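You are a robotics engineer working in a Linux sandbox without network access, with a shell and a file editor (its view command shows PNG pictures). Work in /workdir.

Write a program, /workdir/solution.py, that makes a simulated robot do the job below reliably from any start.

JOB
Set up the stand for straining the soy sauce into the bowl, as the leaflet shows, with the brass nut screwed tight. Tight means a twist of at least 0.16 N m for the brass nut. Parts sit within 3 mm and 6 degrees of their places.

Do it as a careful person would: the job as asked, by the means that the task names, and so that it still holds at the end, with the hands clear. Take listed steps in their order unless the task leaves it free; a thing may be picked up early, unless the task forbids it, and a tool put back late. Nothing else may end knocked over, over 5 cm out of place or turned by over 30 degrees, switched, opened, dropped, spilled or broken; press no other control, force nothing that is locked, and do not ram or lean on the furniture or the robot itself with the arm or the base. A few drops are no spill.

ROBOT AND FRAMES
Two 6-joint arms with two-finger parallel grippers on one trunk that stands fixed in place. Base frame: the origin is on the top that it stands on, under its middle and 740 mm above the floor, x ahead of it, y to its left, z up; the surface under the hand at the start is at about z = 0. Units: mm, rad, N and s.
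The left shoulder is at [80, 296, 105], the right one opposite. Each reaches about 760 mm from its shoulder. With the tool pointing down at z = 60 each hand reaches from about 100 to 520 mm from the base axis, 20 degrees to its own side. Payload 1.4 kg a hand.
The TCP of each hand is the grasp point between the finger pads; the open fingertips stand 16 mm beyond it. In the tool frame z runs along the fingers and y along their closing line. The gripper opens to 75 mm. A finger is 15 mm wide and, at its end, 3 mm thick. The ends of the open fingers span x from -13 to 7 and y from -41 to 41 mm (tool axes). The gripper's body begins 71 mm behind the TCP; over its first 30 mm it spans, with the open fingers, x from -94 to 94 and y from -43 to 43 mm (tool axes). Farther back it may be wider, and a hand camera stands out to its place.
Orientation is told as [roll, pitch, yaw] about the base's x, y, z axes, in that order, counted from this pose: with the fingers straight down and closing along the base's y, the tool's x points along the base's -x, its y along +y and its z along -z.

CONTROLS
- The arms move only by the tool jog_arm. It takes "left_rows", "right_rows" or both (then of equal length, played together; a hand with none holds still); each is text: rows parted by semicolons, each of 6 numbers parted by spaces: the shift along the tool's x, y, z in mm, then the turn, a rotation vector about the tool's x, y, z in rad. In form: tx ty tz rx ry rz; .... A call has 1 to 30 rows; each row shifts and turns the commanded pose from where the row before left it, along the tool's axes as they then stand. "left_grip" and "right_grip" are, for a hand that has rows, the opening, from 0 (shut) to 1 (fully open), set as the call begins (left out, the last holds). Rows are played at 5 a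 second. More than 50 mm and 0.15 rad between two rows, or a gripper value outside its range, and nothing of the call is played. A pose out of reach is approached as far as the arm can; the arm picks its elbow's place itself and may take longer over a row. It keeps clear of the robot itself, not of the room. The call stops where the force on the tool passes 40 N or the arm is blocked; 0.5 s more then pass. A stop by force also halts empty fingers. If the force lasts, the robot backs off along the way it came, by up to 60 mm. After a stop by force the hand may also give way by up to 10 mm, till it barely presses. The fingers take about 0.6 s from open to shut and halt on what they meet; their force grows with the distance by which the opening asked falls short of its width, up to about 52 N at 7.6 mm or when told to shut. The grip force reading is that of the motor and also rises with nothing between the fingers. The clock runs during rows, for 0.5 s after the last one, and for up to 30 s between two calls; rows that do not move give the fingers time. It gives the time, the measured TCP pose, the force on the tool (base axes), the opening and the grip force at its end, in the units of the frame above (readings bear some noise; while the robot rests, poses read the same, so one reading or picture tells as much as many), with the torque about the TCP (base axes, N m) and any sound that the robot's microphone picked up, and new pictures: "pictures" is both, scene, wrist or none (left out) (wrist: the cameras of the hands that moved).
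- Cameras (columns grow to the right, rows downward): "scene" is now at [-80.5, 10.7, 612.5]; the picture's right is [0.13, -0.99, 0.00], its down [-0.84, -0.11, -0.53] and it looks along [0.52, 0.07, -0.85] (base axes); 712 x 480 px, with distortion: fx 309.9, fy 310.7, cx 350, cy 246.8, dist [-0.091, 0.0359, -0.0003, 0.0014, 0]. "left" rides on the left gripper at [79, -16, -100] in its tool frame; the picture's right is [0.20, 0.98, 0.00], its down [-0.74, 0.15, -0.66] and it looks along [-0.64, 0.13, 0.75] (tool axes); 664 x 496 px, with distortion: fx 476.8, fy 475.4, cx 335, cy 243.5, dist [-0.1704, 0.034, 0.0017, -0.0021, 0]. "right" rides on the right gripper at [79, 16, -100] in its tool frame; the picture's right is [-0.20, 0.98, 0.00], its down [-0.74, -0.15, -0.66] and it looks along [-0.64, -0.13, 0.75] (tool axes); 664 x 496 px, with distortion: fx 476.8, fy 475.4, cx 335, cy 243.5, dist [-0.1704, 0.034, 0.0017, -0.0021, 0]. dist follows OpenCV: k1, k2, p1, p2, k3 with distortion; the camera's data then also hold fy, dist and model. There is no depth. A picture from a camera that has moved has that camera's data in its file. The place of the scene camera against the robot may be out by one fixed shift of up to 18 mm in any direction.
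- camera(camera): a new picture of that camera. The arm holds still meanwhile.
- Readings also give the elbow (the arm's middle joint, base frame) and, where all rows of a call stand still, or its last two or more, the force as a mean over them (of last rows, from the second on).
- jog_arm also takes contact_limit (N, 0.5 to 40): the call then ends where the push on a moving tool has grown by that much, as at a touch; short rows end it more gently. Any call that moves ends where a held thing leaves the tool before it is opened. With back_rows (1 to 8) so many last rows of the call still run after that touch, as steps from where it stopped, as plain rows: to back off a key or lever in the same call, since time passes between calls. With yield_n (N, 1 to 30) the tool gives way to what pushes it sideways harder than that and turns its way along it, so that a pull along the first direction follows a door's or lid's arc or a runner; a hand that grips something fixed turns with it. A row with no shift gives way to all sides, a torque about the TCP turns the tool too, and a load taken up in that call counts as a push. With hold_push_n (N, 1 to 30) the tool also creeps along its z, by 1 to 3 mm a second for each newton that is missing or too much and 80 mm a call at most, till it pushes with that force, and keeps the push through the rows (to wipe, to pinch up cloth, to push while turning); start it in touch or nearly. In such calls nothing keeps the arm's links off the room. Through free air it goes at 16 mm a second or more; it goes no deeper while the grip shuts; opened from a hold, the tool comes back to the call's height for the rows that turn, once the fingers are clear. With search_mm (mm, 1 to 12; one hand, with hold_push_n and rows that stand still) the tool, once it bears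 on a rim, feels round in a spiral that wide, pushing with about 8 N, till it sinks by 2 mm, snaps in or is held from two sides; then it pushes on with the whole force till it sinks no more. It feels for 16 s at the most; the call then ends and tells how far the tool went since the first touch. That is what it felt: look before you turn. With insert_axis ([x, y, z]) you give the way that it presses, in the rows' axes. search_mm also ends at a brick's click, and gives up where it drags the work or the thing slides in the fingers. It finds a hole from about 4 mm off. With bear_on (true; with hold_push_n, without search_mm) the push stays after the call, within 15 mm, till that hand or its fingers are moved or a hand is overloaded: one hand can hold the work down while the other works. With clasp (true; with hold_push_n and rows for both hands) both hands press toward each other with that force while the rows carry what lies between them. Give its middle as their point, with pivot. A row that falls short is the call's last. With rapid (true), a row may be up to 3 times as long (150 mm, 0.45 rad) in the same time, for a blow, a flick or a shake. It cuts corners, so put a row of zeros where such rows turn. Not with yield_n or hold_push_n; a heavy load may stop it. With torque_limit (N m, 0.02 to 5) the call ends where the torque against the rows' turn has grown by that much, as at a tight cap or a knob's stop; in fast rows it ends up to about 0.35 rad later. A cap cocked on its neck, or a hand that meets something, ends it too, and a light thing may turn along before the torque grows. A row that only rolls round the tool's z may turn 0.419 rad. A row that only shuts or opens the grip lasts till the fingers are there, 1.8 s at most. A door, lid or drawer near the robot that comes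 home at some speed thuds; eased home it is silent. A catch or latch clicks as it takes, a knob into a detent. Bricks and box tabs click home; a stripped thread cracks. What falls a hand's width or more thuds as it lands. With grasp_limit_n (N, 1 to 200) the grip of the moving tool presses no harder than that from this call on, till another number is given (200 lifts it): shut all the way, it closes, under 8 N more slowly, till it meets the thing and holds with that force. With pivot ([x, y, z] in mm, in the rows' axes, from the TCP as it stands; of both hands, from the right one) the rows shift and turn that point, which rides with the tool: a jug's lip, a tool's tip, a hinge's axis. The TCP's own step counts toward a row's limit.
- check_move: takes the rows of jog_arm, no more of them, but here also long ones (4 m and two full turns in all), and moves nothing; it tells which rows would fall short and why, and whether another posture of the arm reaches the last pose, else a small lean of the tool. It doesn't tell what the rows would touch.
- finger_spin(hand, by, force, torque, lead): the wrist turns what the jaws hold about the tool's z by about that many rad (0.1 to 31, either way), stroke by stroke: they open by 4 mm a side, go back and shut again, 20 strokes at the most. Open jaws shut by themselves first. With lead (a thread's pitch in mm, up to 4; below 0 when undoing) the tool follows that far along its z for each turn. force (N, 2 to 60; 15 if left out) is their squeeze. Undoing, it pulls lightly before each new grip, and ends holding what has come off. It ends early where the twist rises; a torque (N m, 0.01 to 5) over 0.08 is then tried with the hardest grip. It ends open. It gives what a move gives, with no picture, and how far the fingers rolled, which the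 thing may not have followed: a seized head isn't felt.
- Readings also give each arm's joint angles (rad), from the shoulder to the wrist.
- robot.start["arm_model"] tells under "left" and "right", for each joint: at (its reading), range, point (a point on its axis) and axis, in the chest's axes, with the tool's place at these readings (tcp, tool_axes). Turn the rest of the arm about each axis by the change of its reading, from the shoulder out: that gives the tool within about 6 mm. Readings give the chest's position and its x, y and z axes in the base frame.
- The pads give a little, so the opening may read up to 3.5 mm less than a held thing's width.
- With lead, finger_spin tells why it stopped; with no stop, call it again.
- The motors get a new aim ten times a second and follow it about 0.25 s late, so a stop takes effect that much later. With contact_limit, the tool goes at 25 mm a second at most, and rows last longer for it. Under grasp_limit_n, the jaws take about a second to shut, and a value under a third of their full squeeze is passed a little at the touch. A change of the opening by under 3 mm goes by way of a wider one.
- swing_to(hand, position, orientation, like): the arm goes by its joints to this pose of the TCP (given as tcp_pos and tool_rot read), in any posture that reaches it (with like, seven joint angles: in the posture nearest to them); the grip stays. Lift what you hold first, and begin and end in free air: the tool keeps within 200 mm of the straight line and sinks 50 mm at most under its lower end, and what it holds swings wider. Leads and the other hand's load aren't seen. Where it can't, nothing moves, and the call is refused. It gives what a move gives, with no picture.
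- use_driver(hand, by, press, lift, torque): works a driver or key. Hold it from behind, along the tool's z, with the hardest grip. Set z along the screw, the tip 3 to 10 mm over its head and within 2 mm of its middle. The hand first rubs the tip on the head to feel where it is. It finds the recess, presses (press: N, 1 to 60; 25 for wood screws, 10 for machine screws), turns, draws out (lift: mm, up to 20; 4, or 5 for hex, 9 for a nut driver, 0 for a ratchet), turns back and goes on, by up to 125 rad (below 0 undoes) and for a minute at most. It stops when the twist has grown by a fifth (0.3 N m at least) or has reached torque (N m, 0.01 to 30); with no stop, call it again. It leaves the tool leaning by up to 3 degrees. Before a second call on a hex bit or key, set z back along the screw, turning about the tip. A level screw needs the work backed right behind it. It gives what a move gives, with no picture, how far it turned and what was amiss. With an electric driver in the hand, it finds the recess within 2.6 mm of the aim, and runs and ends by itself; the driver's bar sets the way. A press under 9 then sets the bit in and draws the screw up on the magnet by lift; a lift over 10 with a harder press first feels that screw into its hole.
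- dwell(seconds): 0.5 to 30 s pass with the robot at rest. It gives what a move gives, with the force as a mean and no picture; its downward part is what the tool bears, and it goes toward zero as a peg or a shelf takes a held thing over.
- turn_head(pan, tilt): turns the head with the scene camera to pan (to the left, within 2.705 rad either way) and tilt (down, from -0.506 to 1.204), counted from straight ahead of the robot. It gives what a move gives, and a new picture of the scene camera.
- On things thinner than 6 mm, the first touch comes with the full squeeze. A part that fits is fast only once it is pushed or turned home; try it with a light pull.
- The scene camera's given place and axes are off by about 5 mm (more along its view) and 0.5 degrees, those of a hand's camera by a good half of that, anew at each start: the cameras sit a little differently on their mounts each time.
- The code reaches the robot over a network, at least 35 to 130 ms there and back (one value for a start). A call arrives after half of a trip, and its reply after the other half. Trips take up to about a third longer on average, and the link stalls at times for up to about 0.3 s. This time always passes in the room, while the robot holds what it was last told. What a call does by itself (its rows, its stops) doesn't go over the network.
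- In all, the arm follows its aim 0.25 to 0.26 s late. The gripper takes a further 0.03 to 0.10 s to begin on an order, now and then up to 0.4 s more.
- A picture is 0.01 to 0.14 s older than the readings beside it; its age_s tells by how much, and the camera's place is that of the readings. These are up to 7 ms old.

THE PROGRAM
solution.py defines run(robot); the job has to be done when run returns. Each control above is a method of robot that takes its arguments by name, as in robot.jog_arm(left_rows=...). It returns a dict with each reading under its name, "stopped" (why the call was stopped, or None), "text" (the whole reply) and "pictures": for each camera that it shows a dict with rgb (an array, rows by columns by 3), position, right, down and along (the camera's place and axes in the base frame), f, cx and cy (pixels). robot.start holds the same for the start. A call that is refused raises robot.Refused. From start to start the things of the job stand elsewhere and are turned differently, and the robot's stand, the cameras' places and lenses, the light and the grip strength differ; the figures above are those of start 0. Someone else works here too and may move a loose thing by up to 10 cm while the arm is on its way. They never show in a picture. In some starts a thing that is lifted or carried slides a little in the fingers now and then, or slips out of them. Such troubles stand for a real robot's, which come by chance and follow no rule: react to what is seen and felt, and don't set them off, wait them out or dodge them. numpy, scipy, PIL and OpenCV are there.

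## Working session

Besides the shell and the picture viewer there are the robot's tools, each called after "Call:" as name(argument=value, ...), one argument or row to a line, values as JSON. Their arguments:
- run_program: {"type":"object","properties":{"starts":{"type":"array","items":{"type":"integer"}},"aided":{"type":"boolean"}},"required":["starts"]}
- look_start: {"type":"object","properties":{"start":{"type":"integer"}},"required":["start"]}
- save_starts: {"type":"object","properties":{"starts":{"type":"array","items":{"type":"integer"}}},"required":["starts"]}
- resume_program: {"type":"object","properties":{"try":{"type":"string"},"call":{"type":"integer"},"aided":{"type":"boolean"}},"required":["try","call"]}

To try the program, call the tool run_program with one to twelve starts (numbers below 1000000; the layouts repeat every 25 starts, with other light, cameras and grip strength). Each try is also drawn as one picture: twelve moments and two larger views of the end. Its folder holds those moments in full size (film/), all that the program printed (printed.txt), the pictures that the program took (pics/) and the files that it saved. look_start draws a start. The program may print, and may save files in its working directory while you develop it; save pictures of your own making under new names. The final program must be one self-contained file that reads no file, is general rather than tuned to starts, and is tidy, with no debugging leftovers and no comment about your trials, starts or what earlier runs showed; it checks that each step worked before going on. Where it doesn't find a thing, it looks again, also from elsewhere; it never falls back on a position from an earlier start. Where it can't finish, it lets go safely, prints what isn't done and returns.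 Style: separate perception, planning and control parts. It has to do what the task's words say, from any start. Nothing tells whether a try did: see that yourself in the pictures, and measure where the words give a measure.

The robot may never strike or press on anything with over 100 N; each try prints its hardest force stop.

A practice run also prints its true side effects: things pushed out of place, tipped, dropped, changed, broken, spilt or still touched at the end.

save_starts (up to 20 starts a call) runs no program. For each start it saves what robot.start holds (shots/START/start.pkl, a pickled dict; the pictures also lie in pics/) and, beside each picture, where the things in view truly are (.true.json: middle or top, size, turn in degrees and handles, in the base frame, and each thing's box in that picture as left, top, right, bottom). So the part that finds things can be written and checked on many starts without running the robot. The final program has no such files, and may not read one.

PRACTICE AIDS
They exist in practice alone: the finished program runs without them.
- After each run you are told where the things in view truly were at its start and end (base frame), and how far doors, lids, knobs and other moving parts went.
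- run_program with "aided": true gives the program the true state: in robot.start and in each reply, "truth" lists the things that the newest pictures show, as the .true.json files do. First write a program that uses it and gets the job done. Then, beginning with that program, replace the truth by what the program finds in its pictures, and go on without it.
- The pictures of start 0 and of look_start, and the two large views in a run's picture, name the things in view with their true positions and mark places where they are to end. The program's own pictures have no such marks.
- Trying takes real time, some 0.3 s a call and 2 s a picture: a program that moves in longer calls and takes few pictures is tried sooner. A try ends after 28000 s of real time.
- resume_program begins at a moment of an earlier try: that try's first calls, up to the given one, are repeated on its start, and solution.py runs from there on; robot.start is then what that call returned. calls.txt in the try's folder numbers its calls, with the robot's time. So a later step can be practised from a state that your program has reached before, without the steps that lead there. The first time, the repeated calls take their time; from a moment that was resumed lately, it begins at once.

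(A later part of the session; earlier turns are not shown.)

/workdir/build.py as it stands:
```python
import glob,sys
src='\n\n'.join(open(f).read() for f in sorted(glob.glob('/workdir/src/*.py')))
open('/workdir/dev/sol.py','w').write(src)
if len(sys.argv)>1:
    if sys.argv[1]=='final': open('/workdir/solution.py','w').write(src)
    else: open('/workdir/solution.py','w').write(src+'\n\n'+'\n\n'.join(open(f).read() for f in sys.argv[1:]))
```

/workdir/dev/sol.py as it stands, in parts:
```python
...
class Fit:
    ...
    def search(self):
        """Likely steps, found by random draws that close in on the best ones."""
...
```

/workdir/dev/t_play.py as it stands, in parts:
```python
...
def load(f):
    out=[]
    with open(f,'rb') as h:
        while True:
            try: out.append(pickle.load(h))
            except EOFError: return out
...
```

View /workdir/runs/040_start711/film.png

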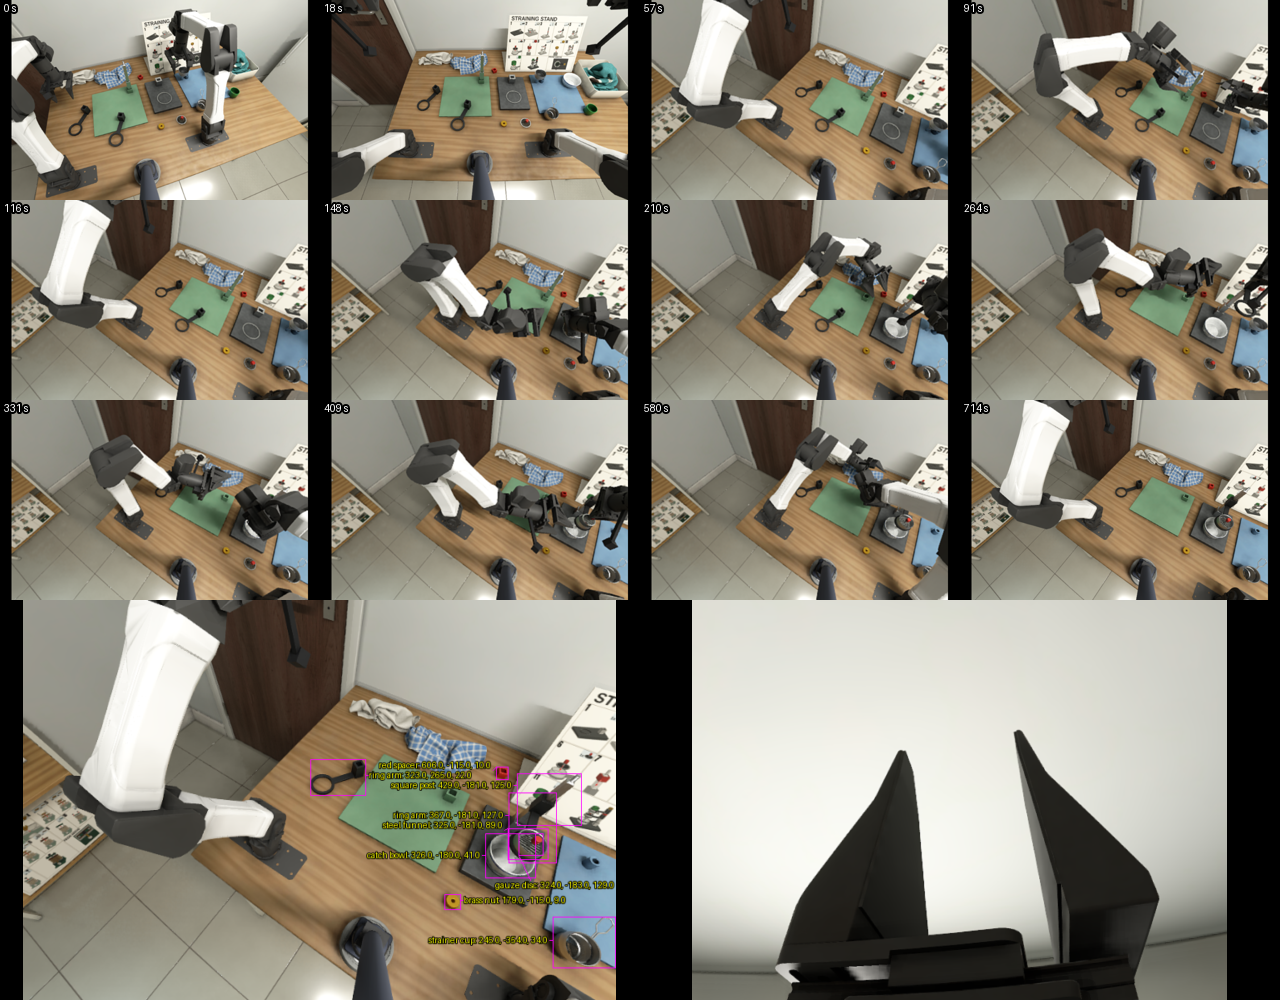

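```bash
cd /workdir; python3 build.py; cat dev/t_206.py | head -30; sed -n 1,40p src/20_robot.py; cat > dev/t_elb.py <<'E'
import pickle,glob,re,numpy as np
np.set_printoptions(precision=2,suppress=True,linewidth=200)
def recs(f):
    with open(f,'rb') as h:
        while True:
            try: yield pickle.load(h)
            except Exception: return
R={r['n']:r for r in recs('/workdir/runs/040_start704/rec.pkl') if r['k']=='call'}
for n in (379,387,390,393,396,399,402,406): print(n,R[n]['post']['right'],R[n]['cmd']['right'])
rows=[]
for d in sorted(glob.glob('/workdir/runs/0[34][02]_*')):
    try: R={r['n']:r for r in recs(d+'/rec.pkl') if r['k']=='call'}
    except Exception: continue
    step=None
    for l in open(d+'/log.txt'):
        m=re.search(r'===== (.*)',l)
        if m: step=m[1]
        m=re.match(r'\[(\d+) .*swoop err \[([^\]]*)\]',l)
        if m and int(m[1]) in R:
            r=R[int(m[1])]; side='left' if 'left_rows' in r['args'] else 'right'
            e=np.array(m[2].split(),float); rows.append((r['post'][side][2],np.hypot(*e[:2]),step,d[-12:]))
e=np.array([r[:2] for r in rows])
for lo,hi in ((0,.55),(.55,.7),(.7,.85),(.85,1.0),(1,1.2),(1.2,1.5),(1.5,3)):
    k=(e[:,0]>=lo)&(e[:,0]<hi)
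    if k.any(): print(lo,hi,k.sum(),np.percentile(e[k,1],[50,90]),sorted({(r[2],r[3]) for r,kk in zip(rows,k) if kk})[:8] if hi<.9 else '')
E
cd dev; python3 t_elb.py
```

```text
from t_cup import *
class Rb:
    Refused=Exception
run=rundir(sys.argv[1]); R=load(run+'/rec.pkl')
r=[r for r in R if r['k']=='reg' and r['pic'][0]==int(sys.argv[2])][-1]; c=pickle.load(open(run+f'/ck_{sys.argv[3]}.pkl','rb'))
st=next(s for s in STEPS if s.part==sys.argv[4])
for it in range(4):
    W=World(); B={}
    for k,p in r['bodies']: B[k]=W.add(KK[k]); B[k].put(None,p,spread(1,.01)); B[k].trusted=k not in('tub','leaflet')
    for s in STEPS[:STEPS.index(st)]: B[s.part].put(B[s.host],inverse(B[s.host].pose())@B[s.part].pose(),spread(1,.01))
    for a in W.arms.values(): a.note(PARKED.copy(),np.zeros(6),75); a.looks=9
    W.table_depth=c['depth']; t0=time.time()
    for k,a in W.arms.items():
        for blk in (a.foot,a.offsets,a.flex): W.belief.mean[blk]=c['mean'][blk]
    T=Transfer(W,B[st.part],B[st.host].pose()@st.seat,st.travel+HOVER,[]); here=Stop(B[st.part].pose(),LIFT)
    if not it: print(len(T.grips),{e:int(np.isfinite(T.costs_at(e,here,T.grips)).any(1).sum()) for e in SIDES})
    try: side,tool=T.pick(LIFT); print(side,T.best_pick(here)[0],len(T.stops),time.time()-t0)
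    except Setback as e: print(e,time.time()-t0)
# =============================================================================
# Models: the robot
# =============================================================================

SIDES = {"left": 1, "right": -1}
FULL_OPENING = 75.0
DOWN = turn(Y, np.pi)

UPPER_ARM, FOREARM, FOREARM_RISE, WRIST, SHOULDER = 264.0, 245.0, 60.0, 74.0, 20.0
JOINT_AXES = [Z, Y, Y, Y, Z, X]
JOINT_PLACES = [np.eye(4), shift(SHOULDER, 0, 0), shift(0, 0, UPPER_ARM) @ turn(Y, -np.pi / 2),
                shift(FOREARM, 0, FOREARM_RISE), shift(WRIST, 0, 0), np.eye(4)]
WRIST_TO_TOOL = turn(Y, np.pi / 2) @ shift(44, 0, 166.3)
JOINT_LOW = np.array([-2.58, -1.535, 0.035, -1.535, -1.535, -2.059])
JOINT_HIGH = np.array([2.58, 2.059, 3.054, 1.535, 1.535, 2.059])
LINK_MASSES = np.array([0.1, 1.47, 0.98, 0.47, 0.36, 0.6])
LINK_MIDDLES = np.array([(0, 0, 0), (0, 0, 132), (122, 0, 55), (55, 0, 50), (35, 0, 0), (85, 0, -5)], float)
GRAVITY = 9.81
PARKED = np.array([0.0, -0.6, 1.45, 0.7, 0.0, 0.0])

ARM_FEET = {side: shift(60, 300 * sign, 105) for side, sign in SIDES.items()}
FOOT = Solid(box((-42, -104, 0), (42, 104, 22)), tube(45, 0, 22, 95))
CAMERA_MOUNTS = {"left": from_step([78.8, -16.4, -100.1, -0.5995, -0.4880, 1.3035]),
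                 "right": from_step([78.8, 16.4, -100.1, -0.5150, -0.6324, 1.6897])}

# Cross-sections of a finger in tool axes: z, front x, back x, inner y, outer y (from the pad's plane).
FINGER = np.array([(15.8, 6.4, -2.8, 0.2, 2.4), (14.8, 6.8, -4.9, 0.1, 2.9), (0.0, 6.7, -18.5, 0.3, 5.5),
                   (-11.9, 6.9, -29.2, 1.0, 7.6), (-25.0, 7.0, -41.0, 1.75, 12.9), (-38.0, 7.2, -53.2, 2.6, 18.3),
                   (-53.8, 6.4, -92.2, 3.2, 25.3), (-62.0, 7.7, -94.0, 3.2, 25.0)])

# Spheres that enclose the arm's links: link, centre, radius.
ARM_SPHERES = ([(0, (0, 0, -80), 45), (0, (0, 0, -40), 45), (0, (20, 0, 0), 52)]
               + [(1, (0, 0, z), 42) for z in (60, 110, 160, 210)] + [(2, (0, 0, 0), 55), (2, (20, 0, 50), 52)]
               + [(2, (x, 0, 58), 38) for x in (70, 115, 160, 205)]
               + [(3, (0, 0, 0), 48), (3, (35, 0, 40), 45), (3, (74, 0, 48), 45), (4, (0, 0, 0), 42)])
LINK_INDEX, LINK_CENTRES, LINK_RADII = (np.array(column) for column in zip(*ARM_SPHERES))
# Capsules for the robot's fixed parts: two ends and a radius.
MAST = [((0, 0, 0), (0, 0, 10), 52), ((0, 0, 0), (-60, 0, 560), 36), ((-60, 0, 590), (-60, 0, 640), 90)]
# The blocks that stand for an arm's foot and for the mast's when the robot keeps clear of itself.
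GUARDED_FOOT, GUARDED_MAST = Solid(box((-36, -108, 0), (36, 108, 62))), Solid(tube(55, 0, 0, 45))
379 [ 0.79  0.41  0.79  1.26 -0.52  0.69] [ 0.78  0.41  0.74  1.32 -0.53  0.72]
387 [ 0.76  0.57  0.51  1.44 -0.45  0.7 ] [ 0.76  0.56  0.45  1.48 -0.44  0.71]
390 [ 0.76  0.56  0.52  1.44 -0.45  0.7 ] [ 0.76  0.56  0.47  1.48 -0.44  0.71]
393 [ 0.76  0.57  0.51  1.44 -0.45  0.7 ] [ 0.76  0.56  0.47  1.49 -0.44  0.71]
396 [ 0.76  0.56  0.52  1.45 -0.45  0.7 ] [ 0.76  0.55  0.49  1.49 -0.44  0.71]
399 [ 0.77  0.5   0.64  1.4  -0.45  0.7 ] [ 0.76  0.48  0.65  1.39 -0.44  0.71]
402 [ 0.76  0.58  0.51  1.44 -0.45  0.72] [ 0.76  0.56  0.5   1.49 -0.44  0.73]
406 [ 0.75  0.62  0.45  1.41 -0.43  0.7 ] [ 0.74  0.66  0.38  1.53 -0.41  0.71]
0 0.55 6 [1.26 5.03] [('upper arm', '030_start412'), ('upper arm', '040_start704')]
0.55 0.7 6 [1.52 4.76] [('lower arm', '040_start704'), ('upper arm', '030_start409'), ('upper arm', '030_start412'), ('upper arm', '030_start424'), ('upper arm', '032_start504'), ('upper arm', '040_start704')]
0.7 0.85 34 [1.17 2.55] [('lower arm', '030_start412'), ('lower arm', '032_start504'), ('lower arm', '040_start704'), ('lower arm', '040_start713'), ('spacer', '030_start412'), ('spacer', '030_start418'), ('spacer', '032_start504'), ('spacer', '032_start513')]
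0.85 1.0 68 [0.8  1.98] 
1 1.2 224 [0.92 2.01] 
1.2 1.5 209 [0.99 2.36] 
1.5 3 775 [0.91 2.01] 
```

```bash
cd /workdir; ls; ls src dev | head -120; wc -l src/*
```

```text
build.py
dev
pics
runs
shots
solution.py
src
start0
view
dev:
ba.py
ba0.pkl
ba1.pkl
basic.py
calls.py
d.py
ed.py
err.py
err2.py
final_034.py
fing.pkl
fing.py
k0.py
leaf.py
load0.py
log.txt
mkres.py
mont.py
odd.sh
rec.pkl
refit.py
shapes.py
show.py
sol.py
t_18.py
t_206.py
t_5.py
t_blk.py
t_bowl.py
t_bowl2.py
t_bowl3.py
t_ch.py
t_col.py
t_creep.py
t_creep2.py
t_cup.py
t_ekf.py
t_elb.py
t_find.py
t_find2.py
t_fr.py
t_fr2.py
t_fr3.py
t_g2.py
t_g3.py
t_g4.py
t_g5.py
t_g6.py
t_guard.py
t_hd.py
t_kin.py
t_nr.py
t_nut.py
t_nut2.py
t_or.py
t_plan.py
t_play.py
t_play2.py
t_play_load.py
t_rd.py
t_short.py
t_sp.py
t_sp2.py
t_st.py
t_sup.py
t_tx.py
t_tx2.py
t_white.py
tru.py
vis.py
x_a.py
x_ck.py
x_ctl.py
x_dev.py
x_f.py
x_guard.py
x_n.py
x_play.py
x_r.py
x_s.py
x_t.py
x_u.py
zoom.py

src:
00_head.py
10_geometry.py
20_robot.py
25_kit.py
30_view.py
32_fit.py
34_belief.py
36_world.py
38_find.py
40_room.py
42_plans.py
50_control.py
60_scout.py
62_porter.py
64_fitting.py
66_screwing.py
70_job.py
    22 src/00_head.py
   263 src/10_geometry.py
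   153 src/20_robot.py
   156 src/25_kit.py
   154 src/30_view.py
   143 src/32_fit.py
   170 src/34_belief.py
   200 src/36_world.py
   167 src/38_find.py
   185 src/40_room.py
   225 src/42_plans.py
   242 src/50_control.py
   182 src/60_scout.py
   179 src/62_porter.py
   115 src/64_fitting.py
    86 src/66_screwing.py
   151 src/70_job.py
  2793 total
```

```bash
cd /workdir; cat src/62_porter.py src/70_job.py
```

```text
# =============================================================================
# The job: taking up, carrying and setting down
# =============================================================================

GRIP_FORCE = 28.0
EMPTY = 1.5                                         # the most that jaws read when shut on nothing
GRASPED = spread((2, 0.4, 2), (0.04, 0.06, 0.04))   # how far closing fingers may move a part (tool axes)
SLIDE = spread((4, 0.1, 4), (0.02, 0.1, 0.02))      # how far it may slide between them later
SWINGS = turn(Y, np.array([0, 0.25, -0.25, 0.5, -0.5, 0.8, -0.8]))


def narrowest(kind):
    """The least that jaws read when shut on a part."""
    return max(kind.width - 4.5, EMPTY)


def slid_poses(arm, part, left_at):
    """Poses in the fingers to which a part may have swung or sunk, slid along its shaft, or stayed behind."""
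    downward = -arm.pose()[2, :3] * (1, 0, 1)
    return np.concatenate([products(shift(*np.outer(downward, (0, 10, 20))), SWINGS, part.relative()),
                           part.relative() @ shift(0, 0, np.arange(-part.kind.shaft, part.kind.shaft, 10)),
                           products(inverse(arm.pose()), left_at)])


class Porter:
    """Takes parts up, carries them and sets them down, watching all the while."""

    def __init__(self, scout):
        self.scout, self.rig, self.world, self.things = scout, scout.rig, scout.world, scout.things
        self.failed = []   # poses of a tool at which the present step has gone wrong

    @contextmanager
    def trying(self, tool):
        """Remember a pose of the tool if what is done there fails."""
        try:
            yield
        except Setback:
            self.failed.append(tool)
            raise

    def holder(self, part):
        """The hand that holds a part, if any."""
        return next((hand for hand in self.rig.hands.values() if hand.arm.load is part), None)

    def grasp(self, hand, part, off_centre):
        """Shut the fingers on a part that stands so far off their middle."""
        relative = shift(0, -off_centre, 0) @ inverse(hand.arm.pose()) @ part.pose()
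        hand.close(GRIP_FORCE)
        if not narrowest(part.kind) < hand.arm.opening < part.kind.width + 4:
            part.trusted = False
            hand.set_opening(opening_for(part.kind))
            raise Setback("the fingers did not close on it")
        part.put(hand.arm, relative, carried(inverse(relative), GRASPED), carried(inverse(relative), SLIDE))
        hand.take_load(part)

    def let_go(self, hand, carrier):
        """Open the fingers and draw them back; the part stays about where it is."""
        part, pose = hand.arm.load, hand.arm.load.pose()
        hand.take_load(None)
        part.put(carrier, pose if carrier is None else inverse(carrier.pose()) @ pose, resting_spread(part.kind, pose))
        hand.relax()
        hand.set_opening(opening_for(part.kind))
        with suppress(Setback):
            hand.glide(hand.arm.pose() @ shift(0, 0, -STAND_OFF), 70.0)

    def has_lost(self, hand):
        """Whether the jaws have shut on nothing, or on the post down which their part has slipped."""
        arm, post = hand.arm, self.things["post"]
        on_post = arm.load is not post and norm((inverse(post.pose()) @ arm.pose())[:2, 3]) < 25
        return arm.opening < (narrowest(arm.load.kind) if on_post else EMPTY)

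    def measure_hold(self, hand, cameras, left_at=()):
        """Measure anew how a part lies in the fingers.  Returns False where the pictures don't bear it out."""
        part, supports = hand.arm.load, []
        if self.has_lost(hand):
            raise Setback("it has left the fingers")
        part.loosen(0.06)
        for side in cameras:
            view, verdict = self.scout.look(side)
            if part in verdict:
                supports.append(verdict[part])
                convincing = 0.8 if part.kind.shaft and side == hand.side else 0.55
                if verdict[part] < convincing and self.world.relocate(
                        view, part, slid_poses(hand.arm, part, left_at), part.slip, max(0.6, verdict[part] + 0.12)):
                    supports.append(1.0)
        return max(supports, default=1.0) >= SEEN

    def lift(self, hand, rise):
        """Raise a held part straight up, and further if it has sunk in the fingers and is not yet free.

        Returns False where the pictures don't bear out its hold.
        """
        part = hand.arm.load
        goal = part.kind.bottom(part.pose()) + rise
        for _ in range(3):
            before = part.pose()
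            hand.glide(shift(0, 0, rise) @ hand.arm.pose())
            held = self.measure_hold(hand, [hand.side], before)
            rise = min(goal - part.kind.bottom(part.pose()), clearing_height(self.world, part))
            if rise <= SPARE_RISE:
                return held
        raise Setback("it does not come free")

    def pick(self, part, transfer):
        """Take a part from where it lies.  Returns the hand."""
        rise = max(LIFT, clearing_height(self.world, part))
        try:
            side, tool = transfer.pick(rise)
        except Setback:
            part.trusted = False
            raise
        hand = self.rig.hands[side]
        self.rig.park(self.rig.other(hand))
        with self.trying(tool):
            self.grasp(hand, part, self.reach(hand, part, tool))
            if not self.lift(hand, rise):
                raise Setback("it has moved too far in the fingers")
        return hand

    def reach(self, hand, part, tool):
        """Bring the open fingers round a part.  Returns how far it stands off their middle."""
        grip = inverse(part.pose()) @ tool
        hand.set_opening(opening_for(part.kind))
        self.rig.go(hand, hand.arm.posture_for(tool @ shift(0, 0, -STAND_OFF)))
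        for back in (20.0, 0.0, 0.0):
            before = part.pose()
            if self.scout.look(hand.side)[1].get(part, 1.0) < BELIED or norm((part.pose() - before)[:3, 3]) > 10:
                part.trusted = False
                raise Setback("it is not where it was")
            tool = part.pose() @ grip @ shift(0, 0, -back)
            if norm((tool - hand.arm.pose())[:3, 3]) > 4:
                hand.glide(tool)
            hand.trim(tool, np.zeros(3), 1.2 if back == 0 else 3.0)
        return (inverse(hand.arm.pose()) @ tool)[1, 3]

    def carry(self, hand, pose):
        """Take a held part through free air to a pose."""
        self.rig.go(hand, hand.arm.posture_for(pose @ inverse(hand.arm.load.relative())))

    def set_down(self, hand, pose):
        """Stand a held part on a flat top."""
        part = hand.arm.load
        self.carry(hand, shift(0, 0, LIFT) @ pose)
        self.measure_hold(hand, [hand.side])
        tool = pose @ inverse(part.relative())
        hand.glide(shift(0, 0, 6) @ tool)
        hand.trim(shift(0, 0, 6) @ tool, np.zeros(3), 2.5)
        hand.glide(shift(0, 0, -1.5) @ tool, 15.0, free=False)
        self.let_go(hand, None)
        part.trusted = self.scout.look(hand.side)[1].get(part, 0.0) >= 0.6

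    def put_aside(self, hand):
        """Set a held part down wherever there is room for it, if need be just as it hangs, to be looked at anew."""
        part = hand.arm.load
        room = Room(self.world, hand.arm, [part], alone=True)
        self.rig.park(self.rig.other(hand))
        for batch in spare_poses(self.world, part, [ROUND @ part.kind.grounded(part.pose())]):
            poses = products(batch, part.kind.symmetry)
            costs = hold_costs(room, part.kind, poses @ inverse(part.relative()), LIFT, held=True)
            if np.isfinite(costs).any():
                self.set_down(hand, poses[costs.argmin()])
                part.trusted = False
                return
        raise Setback("there is no place to set it down")

    def bring(self, part, seat, rise):
        """Get a part into a hand that can reach its seat.  Returns the hand, and the part's pose on the seat."""
        for _ in range(4):
            hand = self.holder(part)
            if not hand:
                self.scout.clear_doubts(part)
            transfer = Transfer(self.world, part, seat, rise, self.failed)
            hand = hand or self.pick(part, transfer)
            stop, pose = transfer.destination(hand.side)
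            if stop is transfer.seat:
                return hand, pose
            with self.trying(pose @ inverse(part.relative())):
                self.set_down(hand, pose)
        raise Setback("no grip brought it to its seat")
# =============================================================================
# The job: the leaflet's steps
# =============================================================================

TRIES = 7


class Assembler:
    """Works through the leaflet, checks each step and sets right what goes wrong."""

    def __init__(self, robot):
        self.world = World()
        self.rig = Rig(robot, self.world)
        self.scout = Scout(self.rig)
        self.porter = Porter(self.scout)
        self.things = self.scout.things

    def seat_error(self, step):
        """The step from a part's seat to where it is, about the edge that bears; its symmetry is allowed for."""
        part = self.things[step.part]
        errors = to_step(inverse(self.things[step.host].pose() @ step.bearing)
                         @ part.pose() @ part.kind.symmetry @ shift(0, 0, step.mouth))
        return errors[norm(errors[:, 3:]).argmin()] * (1, 1, 1, 1, 1, part.kind.symmetry is not ROUND)

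    def sits(self, step):
        error = self.seat_error(step)
        return (norm(error[:2]) < step.play[0] + 2.5 and abs(error[2]) < 1.8
                and norm(error[3:5]) < 0.05 and abs(error[5]) < 0.085)

    def views_of_seat(self, step, cameras):
        """The cameras that stand ready, then some more that are brought to look from other sides."""
        yield from cameras
        unlike = [self.world.arms[side].camera()[:3, 2] for side in cameras]
        for _ in range(2):
            hand = self.scout.aim((self.things[step.host].pose() @ step.bearing)[:3, 3], 200.0, 0.45, unlike)
            if hand:
                unlike.append(hand.arm.camera()[:3, 2])
                yield hand.side

    def check_seat(self, step, cameras):
        """Make sure by pictures that a part sits on its seat, and from then on believe it held there."""
        part, host, about = self.things[step.part], self.things[step.host], shift(0, 0, step.mouth)
        part.put(host, part.relative(), carried(about, spread(3, 0.07)))
        part.trusted, support, oriented = True, 0.0, False
        for count, side in enumerate(self.views_of_seat(step, cameras), 1):
            view, verdict = self.scout.look(side)
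            support = max(support, verdict.get(part, 0.0))
            oriented = oriented or self.world.orient(view, part)
            if count >= len(cameras) and support >= SEEN and oriented and self.sits(step):
                sideways, tilt, heading = step.play
                play = carried(about, spread((sideways, sideways, 0.2), (tilt, tilt, heading)))
                part.put(host, step.seat @ turn(Z, self.seat_error(step)[5]), play / 2, play)
                self.world.register(view, [part])
                return
        error = self.seat_error(step)
        self.scout.lose(step.part)
        raise Setback(f"it seems {norm(error[:3]):.1f} mm and {np.degrees(norm(error[3:])):.0f} degrees off its seat")

    def seek_on_seat(self, step):
        """Look whether a missing part is on its seat, hangs over it or lies askew in it."""
        part, host, about = self.things[step.part], self.things[step.host], shift(0, 0, step.mouth)
        candidates = np.concatenate([
            shift(0, 0, np.arange(0, step.travel + 4, 6)) @ step.seat,
            products(step.seat, ROUND if step.kind.handle else PLAIN),
            *(products(step.bearing @ shift(0, 0, 3 + 20 * tilt), circle(8) @ turn(Y, tilt) @ inverse(circle(8)),
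                       inverse(about)) for tilt in (0.15, 0.35, 0.6) if step.host != "post")])
        middle = (host.pose() @ step.bearing)[:3, 3] + step.travel / 3 * UP
        unlike, before = [], part.pose()
        for _ in range(2):
            seer = self.scout.aim(middle, 200.0 + step.travel, 0.5, unlike)
            if not seer:
                break
            view = self.scout.look(seer.side)[0]
            unlike.append(view.source.camera()[:3, 2])
            if part.trusted:
                return
            part.put(host, step.seat, spread(3, 0.06))
            part.trusted = (self.world.relocate(view, part, candidates, carried(about, spread(3, 0.07)), 0.65)
                            and self.world.orient(view, part))
            if not part.trusted:
                self.scout.note(step.part, part.kind, before)

    def recover(self, step, regrasp):
        """After a setback, bring a part that was in a hand to a state from which the step can begin anew."""
        part = self.things[step.part]
        hand = self.porter.holder(part)
        if not hand:
            return
        hand.close(GRIP_FORCE)
        if self.porter.has_lost(hand):
            self.porter.let_go(hand, None)
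            return self.scout.lose(step.part)
        self.porter.measure_hold(hand, [hand.side])
        if not self.porter.lift(hand, clearing_height(self.world, part)) or regrasp:
            self.porter.put_aside(hand)

    def is_placed(self, step):
        """Whether a part is believed to be on its seat or, if it has a thread, on that."""
        if self.things[step.part].carrier is not self.things[step.host]:
            return False
        return self.sits(step) or (step.thread > 0 and norm(self.seat_error(step)[:3]) < step.thread + 4)

    def fit(self, step):
        """One try at a step."""
        part, host, cameras = self.things[step.part], self.things[step.host], []
        if not self.is_placed(step):
            hand, pose = self.porter.bring(part, host.pose() @ step.seat, step.travel + HOVER)
            insertion = Insertion(self.porter, hand, step, pose)
            with self.porter.trying(insertion.tool_at(0)):
                insertion.run()
            cameras = insertion.cameras
        if step.thread:
            screwing = Screwing(self.scout, step)
            screwing.run()
            cameras = [screwing.hand.side]
        self.check_seat(step, cameras)

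    def complete(self, step):
        """Try a step till it has worked."""
        self.porter.failed.clear()
        for attempt in range(TRIES):
            try:
                self.recover(step, regrasp=attempt % 2 == 0)
                if attempt and not self.things[step.part].trusted and norm(self.seat_error(step)[:2]) < 120:
                    self.seek_on_seat(step)
                return self.fit(step)
            except Setback as setback:
                print(f"{step.part}: {setback}")
        raise Setback(f"the {step.part} could not be fitted")

    def withdraw(self, step):
        """Set down what is held, and take both hands clear."""
        for _ in range(3):
            with suppress(Setback):
                self.recover(step, regrasp=True)
            for hand in self.rig.hands.values():
                with suppress(Setback):
                    self.rig.park(hand)


def run(robot):
    assembler, left = Assembler(robot), list(STEPS)
    try:
        assembler.rig.unfold()
        assembler.scout.survey()
        while left:
            assembler.complete(left[0])
            left.pop(0)
    except Setback as setback:
        print(f"Stopped: {setback}.  Not done: {', '.join(step.part for step in left)}.")
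    assembler.withdraw((left or STEPS)[0])
```

```bash
cd /workdir; cat src/42_plans.py src/64_fitting.py
```

```text
# =============================================================================
# Planning: grips, regrasps and viewpoints
# =============================================================================

STAND_OFF = 50.0                                                # the straight way in and out along the fingers
JAW_ROOM = 18.0                                                 # opening beyond a part's width
LIFT = 30.0                                                     # the straight way up from the table
SPARE_RISE = 8.0                                                # how much more a part rises than frees it
PAD_POINTS = [(-4.0, 0.0, 0.0), (-1.0, 5.0, 0.2), (1.5, 10.0, 0.8)]   # x and z on the pad, and their cost
REGRASP_COST, GUARD_COST, DROOP_COST, FAILURE_COST = 20.0, 24.0, 10.0, 8.0


def opening_for(kind):
    return min(kind.width + JAW_ROOM, FULL_OPENING)


@lru_cache(maxsize=None)
def grips_for(kind):
    """Tool poses in a part's axes at which only the pads touch it, and the cost of each."""
    leans = np.radians([*range(-165, -24, 15), *range(-24, 90, 6), *range(90, 181, 15)])
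    leans = leans[abs(leans) <= kind.lean]
    pad_x, pad_z, pad_costs = np.array(PAD_POINTS).T
    grips = products(kind.pinches, turn(Y, -leans), DOWN, shift(-pad_x, 0, -pad_z))
    costs = np.tile(pad_costs * (0.5 + (kind.width / 28) ** 2), len(grips) // len(pad_costs))
    part = [Obstacle.of_solid(kind.solid, np.eye(4))]
    for opening, back, needed in [(kind.width + 6, 0, 1.0)] + [(opening_for(kind), back, 4.0) for back in (0, 20)]:
        centres, radii = hand_spheres(None, round(opening))
        gaps = np.concatenate([gaps_to(part, apply(some, centres - back * UP), radii, 5.0)
                               for some in np.array_split(grips, 1 + len(grips) // 500)])
        grips, costs = grips[gaps > needed], costs[gaps > needed]
    return grips, costs


def hold_costs(room, kind, tools, rise, held=False):
    """The cost of holding a part at each tool pose, with the way in, the way out and a straight rise.

    For a part that is held already, the reserves of room and of reach may be used up.
    """
    shape, tools = tools.shape[:-2], tools.reshape(-1, 4, 4)
    least_gap, leeway = (-1.0, JOINT_LEEWAY) if held else (2.0, 0.0)
    wide, shut = opening_for(kind), kind.width
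    ways = [(0, 0, wide), (0, STAND_OFF, wide), (rise, 0, shut), (0, 0, shut), (0, STAND_OFF / 2, wide)]
    ways += [(height, 0, shut) for height in np.linspace(0, rise, int(rise / 35) + 2)[1:-1]]
    alive, costs, gaps = np.nonzero(tools[:, 2, 2] < 0.2)[0], np.zeros(len(tools)), np.full(len(tools), np.inf)
    for up, back, _ in ways[:3]:
        costs[alive] += strain(room.postures(shift(0, 0, up) @ tools[alive] @ shift(0, 0, -back)), leeway) / 3
        alive = alive[np.isfinite(costs[alive])]
    for up, back, opening in ways:
        if not len(alive):
            break
        postures = room.postures(shift(0, 0, up) @ tools[alive] @ shift(0, 0, -back))
        gaps[alive] = np.minimum(gaps[alive], room.gaps(postures, opening))
        alive = alive[gaps[alive] > least_gap]
    result = np.full(len(tools), np.inf)
    if len(alive):
        guard_gaps = np.min([room.guard_gaps(room.postures(tools[alive] @ shift(0, 0, -back)), wide, 12.0)
                             for back in (0, STAND_OFF)], 0)
        result[alive] = (costs[alive] + 4 * np.exp(-gaps[alive] / 3.5) + GUARD_COST * ramp(guard_gaps, 12, 0)
                         + DROOP_COST * ramp(room.droops(tools[alive]), 45, 60))
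    return result.reshape(shape)


@dataclass
class Stop:
    """A pose to which a part may be taken, and what it still costs to get it from there to its seat."""
    pose: np.ndarray
    rise: float
    value: float = 0.0


class Transfer:
    """The cheapest way to bring a part to its seat: straight, or by setting it down and taking it anew."""

    def __init__(self, world, part, seat, rise, failed):
        """Poses of the tool that have failed before are avoided where there are others."""
        self.world, self.part, self.kind, self.failed = world, part, part.kind, failed
        self.rooms = {side: Room(world, arm, [part], alone=True) for side, arm in world.arms.items()}
        self.grips, self.grip_costs = grips_for(self.kind)
        self.seat = Stop(seat, rise)
        self.stops, self.spare = [self.seat], spare_poses(world, part)
        self.onward = {side: self.costs_at(side, self.seat, self.grips).min(1) for side in SIDES}

    def costs_at(self, side, stop, grips, held=False):
        """Costs by grip and by symmetry of the part."""
        tools = stop.pose @ self.kind.symmetry @ grips[:, None]
        likeness = sum(np.exp(-(norm(apply(tools - tool, HAND_MARKS)).max(-1) / 70) ** 2) for tool in self.failed)
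        return hold_costs(self.rooms[side], self.kind, tools, stop.rise, held) + FAILURE_COST * likeness

    def best_pick(self, stop):
        """The cost, the side and the tool pose of the best way to take the part on from a stop."""
        choices = [(np.inf, "", None)]
        for side, onward in self.onward.items():
            useful = np.isfinite(onward)
            if useful.any():
                costs = self.costs_at(side, stop, self.grips[useful]) + (onward + self.grip_costs)[useful, None]
                grip, turned = np.unravel_index(costs.argmin(), costs.shape)
                choices.append((costs.min(), side, stop.pose @ self.kind.symmetry[turned] @ self.grips[useful][grip]))
        return min(choices, key=lambda choice: choice[0])

    def widen(self, favoured):
        """Allow the part to be set down in some more places.  Returns False when there are no more.

        Only some grips are tried there, first those that are favoured for each side.
        """
        poses = next(self.spare, None)
        if poses is None:
            return False
        stops = [Stop(pose, LIFT) for pose in poses]
        for stop in stops:
            stop.value = REGRASP_COST + self.best_pick(stop)[0]
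        stops = [stop for stop in stops if np.isfinite(stop.value)]
        for side, marks in favoured.items():
            onward, some = self.onward[side], np.argsort(RANDOM.random(len(self.grips)) - marks)[:400]
            for stop in stops:
                onward[some] = np.minimum(onward[some], self.costs_at(side, stop, self.grips[some]).min(1) + stop.value)
        self.stops += stops
        return True

    def pick(self, rise):
        """The side and the tool pose with which to take the part where it lies."""
        here = Stop(self.part.pose(), rise)
        cost, side, tool = self.best_pick(here)
        if cost >= REGRASP_COST:
            possible = {each: np.isfinite(self.costs_at(each, here, self.grips)).any(1) for each in SIDES}
            while cost >= (np.inf if self.stops[1:] else REGRASP_COST) and self.widen(possible):
                cost, side, tool = self.best_pick(here)
        if not np.isfinite(cost):
            raise Setback("no way was found to take it up")
        return side, tool

    def destination(self, side):
        """The stop to go to with the part as it is held, and the part's pose there."""
        grip = inverse(self.part.relative())[None]
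        while True:
            for stop in sorted(self.stops, key=lambda stop: stop.value):
                costs = self.costs_at(side, stop, grip, held=True)[0]
                if np.isfinite(costs.min()):
                    return stop, stop.pose @ self.kind.symmetry[costs.argmin()]
            if not self.widen(dict.fromkeys(SIDES, 0)):
                raise Setback("no place was found to take it to")


def clearing_height(world, part):
    """How far a part must rise straight up to be free of the table and of what is round it."""
    heights = np.arange(0.0, 140.0, 4.0)
    room = Room(world, world.arms["left"], [part], alone=True)
    clouds = apply(shift(0, 0, heights) @ part.pose(), part.solid.cloud)
    return heights[room.gaps_of(clouds, np.zeros(clouds.shape[1]), 8.0) > 6].min(initial=heights[-1]) + SPARE_RISE


def clear_places(world, part):
    """Level places with room round them, best first, spread over the part of the table that the arms reach."""
    heights = world.top_at(TABLE_GRID).reshape(TABLE_SHAPE).astype(np.float32)
    free = (world.is_open(TABLE_GRID, [part]) & (world.table_depth > 20)).reshape(TABLE_SHAPE) & (heights < BASE_HEIGHT)
    level = cv2.morphologyEx(heights, cv2.MORPH_GRADIENT, np.ones((3, 3))) == 0
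    space, flat = (8 * cv2.distanceTransform(mask.astype(np.uint8), cv2.DIST_L2, 3).ravel() for mask in (free, level))
    radius = min(part.solid.radius, 45)
    marks = np.minimum(space - radius, 50) + 0.3 * np.minimum(flat, 90) - 0.15 * norm((TABLE_GRID - (330, 0)) * (1.5, 0.6))
    marks[(flat < radius + 4) | (space < radius + 15) | (TABLE_GRID[:, 0] > 470)] = -np.inf
    places = []
    while len(places) < 16 and np.isfinite(marks.max()):
        places.append(shift(*TABLE_GRID[marks.argmax()], heights.ravel()[marks.argmax()]))
        marks[norm(TABLE_GRID - places[-1][:2, 3]) < 80] = -np.inf
    return places


def spare_poses(world, part, last_resort=()):
    """Batches of poses in which a part could be set down: the usual way, its other safe ways, then any given ones."""
    places, room = clear_places(world, part), Room(world, world.arms["left"], [part], alone=True)
    groups = [*part.kind.resting_poses[not part.kind.stands:], *last_resort]
    for group, first in itertools.product(groups, range(0, len(places), 4)):
        poses = products(places[first:first + 4], group[RANDOM.integers(2) if len(group) > 1 else 0::2])
        clouds = apply(poses, part.solid.cloud)
        tops = world.top_at(clouds[..., :2].reshape(-1, 2)).reshape(len(poses), -1)
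        gaps = gaps_to(room.obstacles, clouds + 16 * UP, np.zeros(clouds.shape[1]), 16.0)
        yield poses[(np.ptp(tops, axis=1) == 0) & (gaps > 14)]


def best_stroke(world, part, seat):
    """The side, the grip and the headings with which a part on its seat is best turned clockwise."""
    grips, grip_costs = grips_for(part.kind)
    steps, choices = -np.arange(72) * np.pi / 36, []
    for side, arm in world.arms.items():
        room = Room(world, arm, [part], alone=True)
        worst = costs = hold_costs(room, part.kind, seat @ turn(Z, steps) @ grips[:, None], 10.0) + grip_costs[:, None]
        for length in range(1, 20):
            worst = np.maximum(worst, np.roll(costs, -length, 1))
            grip, first = np.unravel_index(worst.argmin(), worst.shape)
            choices.append((worst.min() + 60 / length, side, grips[grip], steps[first] + steps[:length + 1]))
    cost, *stroke = min(choices, key=lambda choice: choice[0])
    if not np.isfinite(cost):
        raise Setback("no way was found to turn it")
    return stroke


def viewpoints(room, target, distance, elevation, unlike=()):
    """Postures, best first, in which a hand's camera has a clear view of a point.

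    The wished distance and elevation are met where the arm can; so is the wish to look
    across some directions.
    """
    azimuths, elevations, ranges, rolls = (axis.ravel() for axis in np.meshgrid(
        np.arange(24) * np.pi / 12, np.radians([6, 15, 25, 35, 45, 55, 68]),
        distance * np.array([0.85, 1, 1.25, 1.6]), np.radians([0, 30, -30, 60, -60, 90, -90])))
    sights = shift(*target) @ turn(Z, azimuths) @ turn(Y, elevations + np.pi / 2)
    cameras = sights @ shift(0, 0, -ranges) @ turn(Z, rolls - np.pi / 2) @ turn(X, -0.16)
    postures = room.postures(cameras @ inverse(room.arm.lens()))
    costs = (0.4 * strain(postures) + 4 * np.log(ranges / distance) ** 2 + 2.5 * (elevations - elevation) ** 2
             + 0.1 * norm(np.nan_to_num(postures) - room.arm.posture) + 0.15 * RANDOM.random(len(ranges)))
    for direction in unlike:
        costs += 3 * (sights[:, :3, 2] @ direction) ** 4
    order = np.argsort(costs)[:min(400, np.isfinite(costs).sum())]
    rays = apply(sights[order], np.linspace(-45, -0.75 * distance, 12)[:, None] * UP)
    costs[order] += 0.25 * (14 - room.gaps_of(rays, np.zeros(12), 14.0))
    order = order[room.gaps(postures[order], FULL_OPENING, enough=31.0) > 30]
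    return [(costs[index], postures[index]) for index in sorted(order, key=lambda index: costs[index])]


def sweep_spots(world, first):
    """Spots that between them cover the part of the table within reach, the nearest to a given one first."""
    spots = TABLE_GRID[(world.table_depth > 40) & (TABLE_GRID[:, 0] > 90) & (TABLE_GRID[:, 0] < 560)]
    spots = spots[np.argsort(norm(spots - first))]
    while len(spots):
        yield spots[0]
        spots = spots[norm(spots - spots[0]) > 200]
# =============================================================================
# The job: fitting a part
# =============================================================================

HOVER = 14.0   # the height over the mouth of a seat to which a part is carried
NUDGES = [(0, 0), (0, 0), (1.5, 0), (-1.5, 0), (0, 1.5), (0, -1.5)]
LIGHT_PUSHES, FIRM_PUSHES = (0.8, 2.5), (2.5, 4.5, 7.0)


class Insertion:
    """Lowers a held part onto its seat, under the eyes of the other hand's camera."""

    def __init__(self, porter, hand, step, pose):
        self.porter, self.hand, self.step = porter, hand, step
        self.part, self.host = hand.arm.load, porter.things[step.host]
        self.seat = inverse(self.host.pose()) @ pose
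        self.cameras = [hand.side]
        self.last_drop = np.clip(0.3 * step.travel, 2.2, 6.0)   # where a fingertip meets the stand first

    def tool_at(self, height, nudge=(0, 0)):
        return self.host.pose() @ shift(*nudge, height) @ self.seat @ inverse(self.part.relative())

    @property
    def tip(self):
        """The middle of the edge that touches first, in tool axes."""
        return (self.part.relative() @ inverse(self.seat) @ self.step.bearing)[:3, 3]

    @property
    def place(self):
        """Where that point is from its place on the seat, in the host's axes."""
        return (inverse(self.host.pose()) @ self.hand.arm.pose() @ shift(*self.tip) - self.step.bearing)[:3, 3]

    @property
    def height(self):
        return self.place[2]

    def ahead(self):
        """Poses of the tool that the other arm has to leave free."""
        return [self.tool_at(self.step.travel / 2), self.tool_at(0), self.tool_at(0) @ shift(0, 0, -STAND_OFF)]

    def watch(self):
        if not self.porter.measure_hold(self.hand, self.cameras):
            raise Setback("it has moved too far in the fingers")

    def approach(self):
        """Carry the part over its seat, and have it looked at there from two sides."""
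        self.porter.carry(self.hand, self.tool_at(self.step.travel + HOVER) @ self.part.relative())
        self.watch()
        witness, arm = self.porter.rig.other(self.hand), self.hand.arm
        mouth = (self.host.pose() @ self.step.bearing)[:3, 3] + self.step.travel * UP
        unlike = [arm.pose()[:3, 1]]
        witness.set_opening(FULL_OPENING)
        for _ in range(2):
            found = self.porter.scout.aim(mouth, 220.0, 0.3, unlike, [witness], self.ahead())
            self.cameras = [self.hand.side] + [witness.side] * bool(found)
            self.porter.measure_hold(self.hand, self.cameras[1:])
            unlike = [witness.arm.camera()[:3, 2], arm.camera()[:3, 2]]

    def line_up(self, nudge):
        """Bring the part just over the mouth of its seat, again and again till it comes to rest in line."""
        if self.height < self.step.travel + 2:
            self.hand.glide(self.tool_at(self.step.travel + 8), 25.0, free=False)
        for height in (8.0, 4.0, 4.0, 4.0):
            self.hand.swoop(self.tool_at(self.step.travel + height, nudge), self.tip, 10.0)
            self.watch()
            if height < 5 and norm(self.place[:2] - nudge) < 0.6 + 0.3 * self.step.play[0]:
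                return

    def ease_to(self, height, slack, pushes):
        """Ease the part down where it has stuck short of a height.  Returns whether it got within some slack of it."""
        self.watch()
        for push in pushes:
            if self.height < height + slack:
                break
            self.wiggle(self.tool_at(max(self.height - 2, height)), push)
            self.watch()
            if self.height > height + slack + 4:
                self.hand.glide(self.tool_at(max(self.height - 20, height)), 20.0, free=False)
        return self.height < height + slack

    def lower_to(self, height, slack, pushes):
        self.hand.glide(self.tool_at(height), 10.0 + 0.6 * abs(self.height - height), free=False)
        return self.ease_to(height, slack, pushes)

    def wiggle(self, tool, push):
        """Bear down gently while feeling round in a widening and narrowing spiral, and twisting a little."""
        phases = np.arange(1, 25) / 24
        radii, angles = 3.0 * np.sin(np.pi * phases) ** 0.7, 6 * np.pi * phases
        tip = shift(*(tool @ shift(*self.tip))[:3, 3])
        twist = 0.0 if self.part.kind.symmetry is ROUND else 0.05
        twists = tip @ turn(Z, twist * np.sin(4 * np.pi * phases)) @ inverse(tip)
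        tools = shift(radii * np.cos(angles), radii * np.sin(angles), 0) @ twists @ tool
        self.hand.follow(self.hand.arm.posture_for(tools), force=-push * UP, free=False)
        self.hand.relax()

    def enter(self, nudge):
        """Go just into the mouth.  Returns whether the part went in."""
        depth = min(7.0, 0.5 * self.step.travel)
        self.hand.swoop(self.tool_at(self.step.travel - depth, nudge), self.tip, depth + 8, free=False)
        return self.ease_to(self.step.travel - depth, max(depth - 3.5, 2.0), LIGHT_PUSHES)

    def drive_home(self):
        """Go by stages to a little beyond the seat.  Returns whether the part got there, or near enough to settle."""
        stages = np.linspace(self.height, 0, 2 + int(self.height / 45))[1:-1]
        if not all(self.lower_to(height, 12.0, FIRM_PUSHES) for height in stages):
            return False
        return self.lower_to(-1.0, 2.5, FIRM_PUSHES[:2]) or self.ease_to(-1.0, 1 + self.last_drop, FIRM_PUSHES[1:])

    def run(self):
        self.approach()
        for nudge in NUDGES:
            self.line_up(nudge)
            if self.enter(nudge) and (self.step.thread or self.drive_home()):
                return self.porter.let_go(self.hand, self.host)
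        raise Setback("it would not go onto its seat")
```

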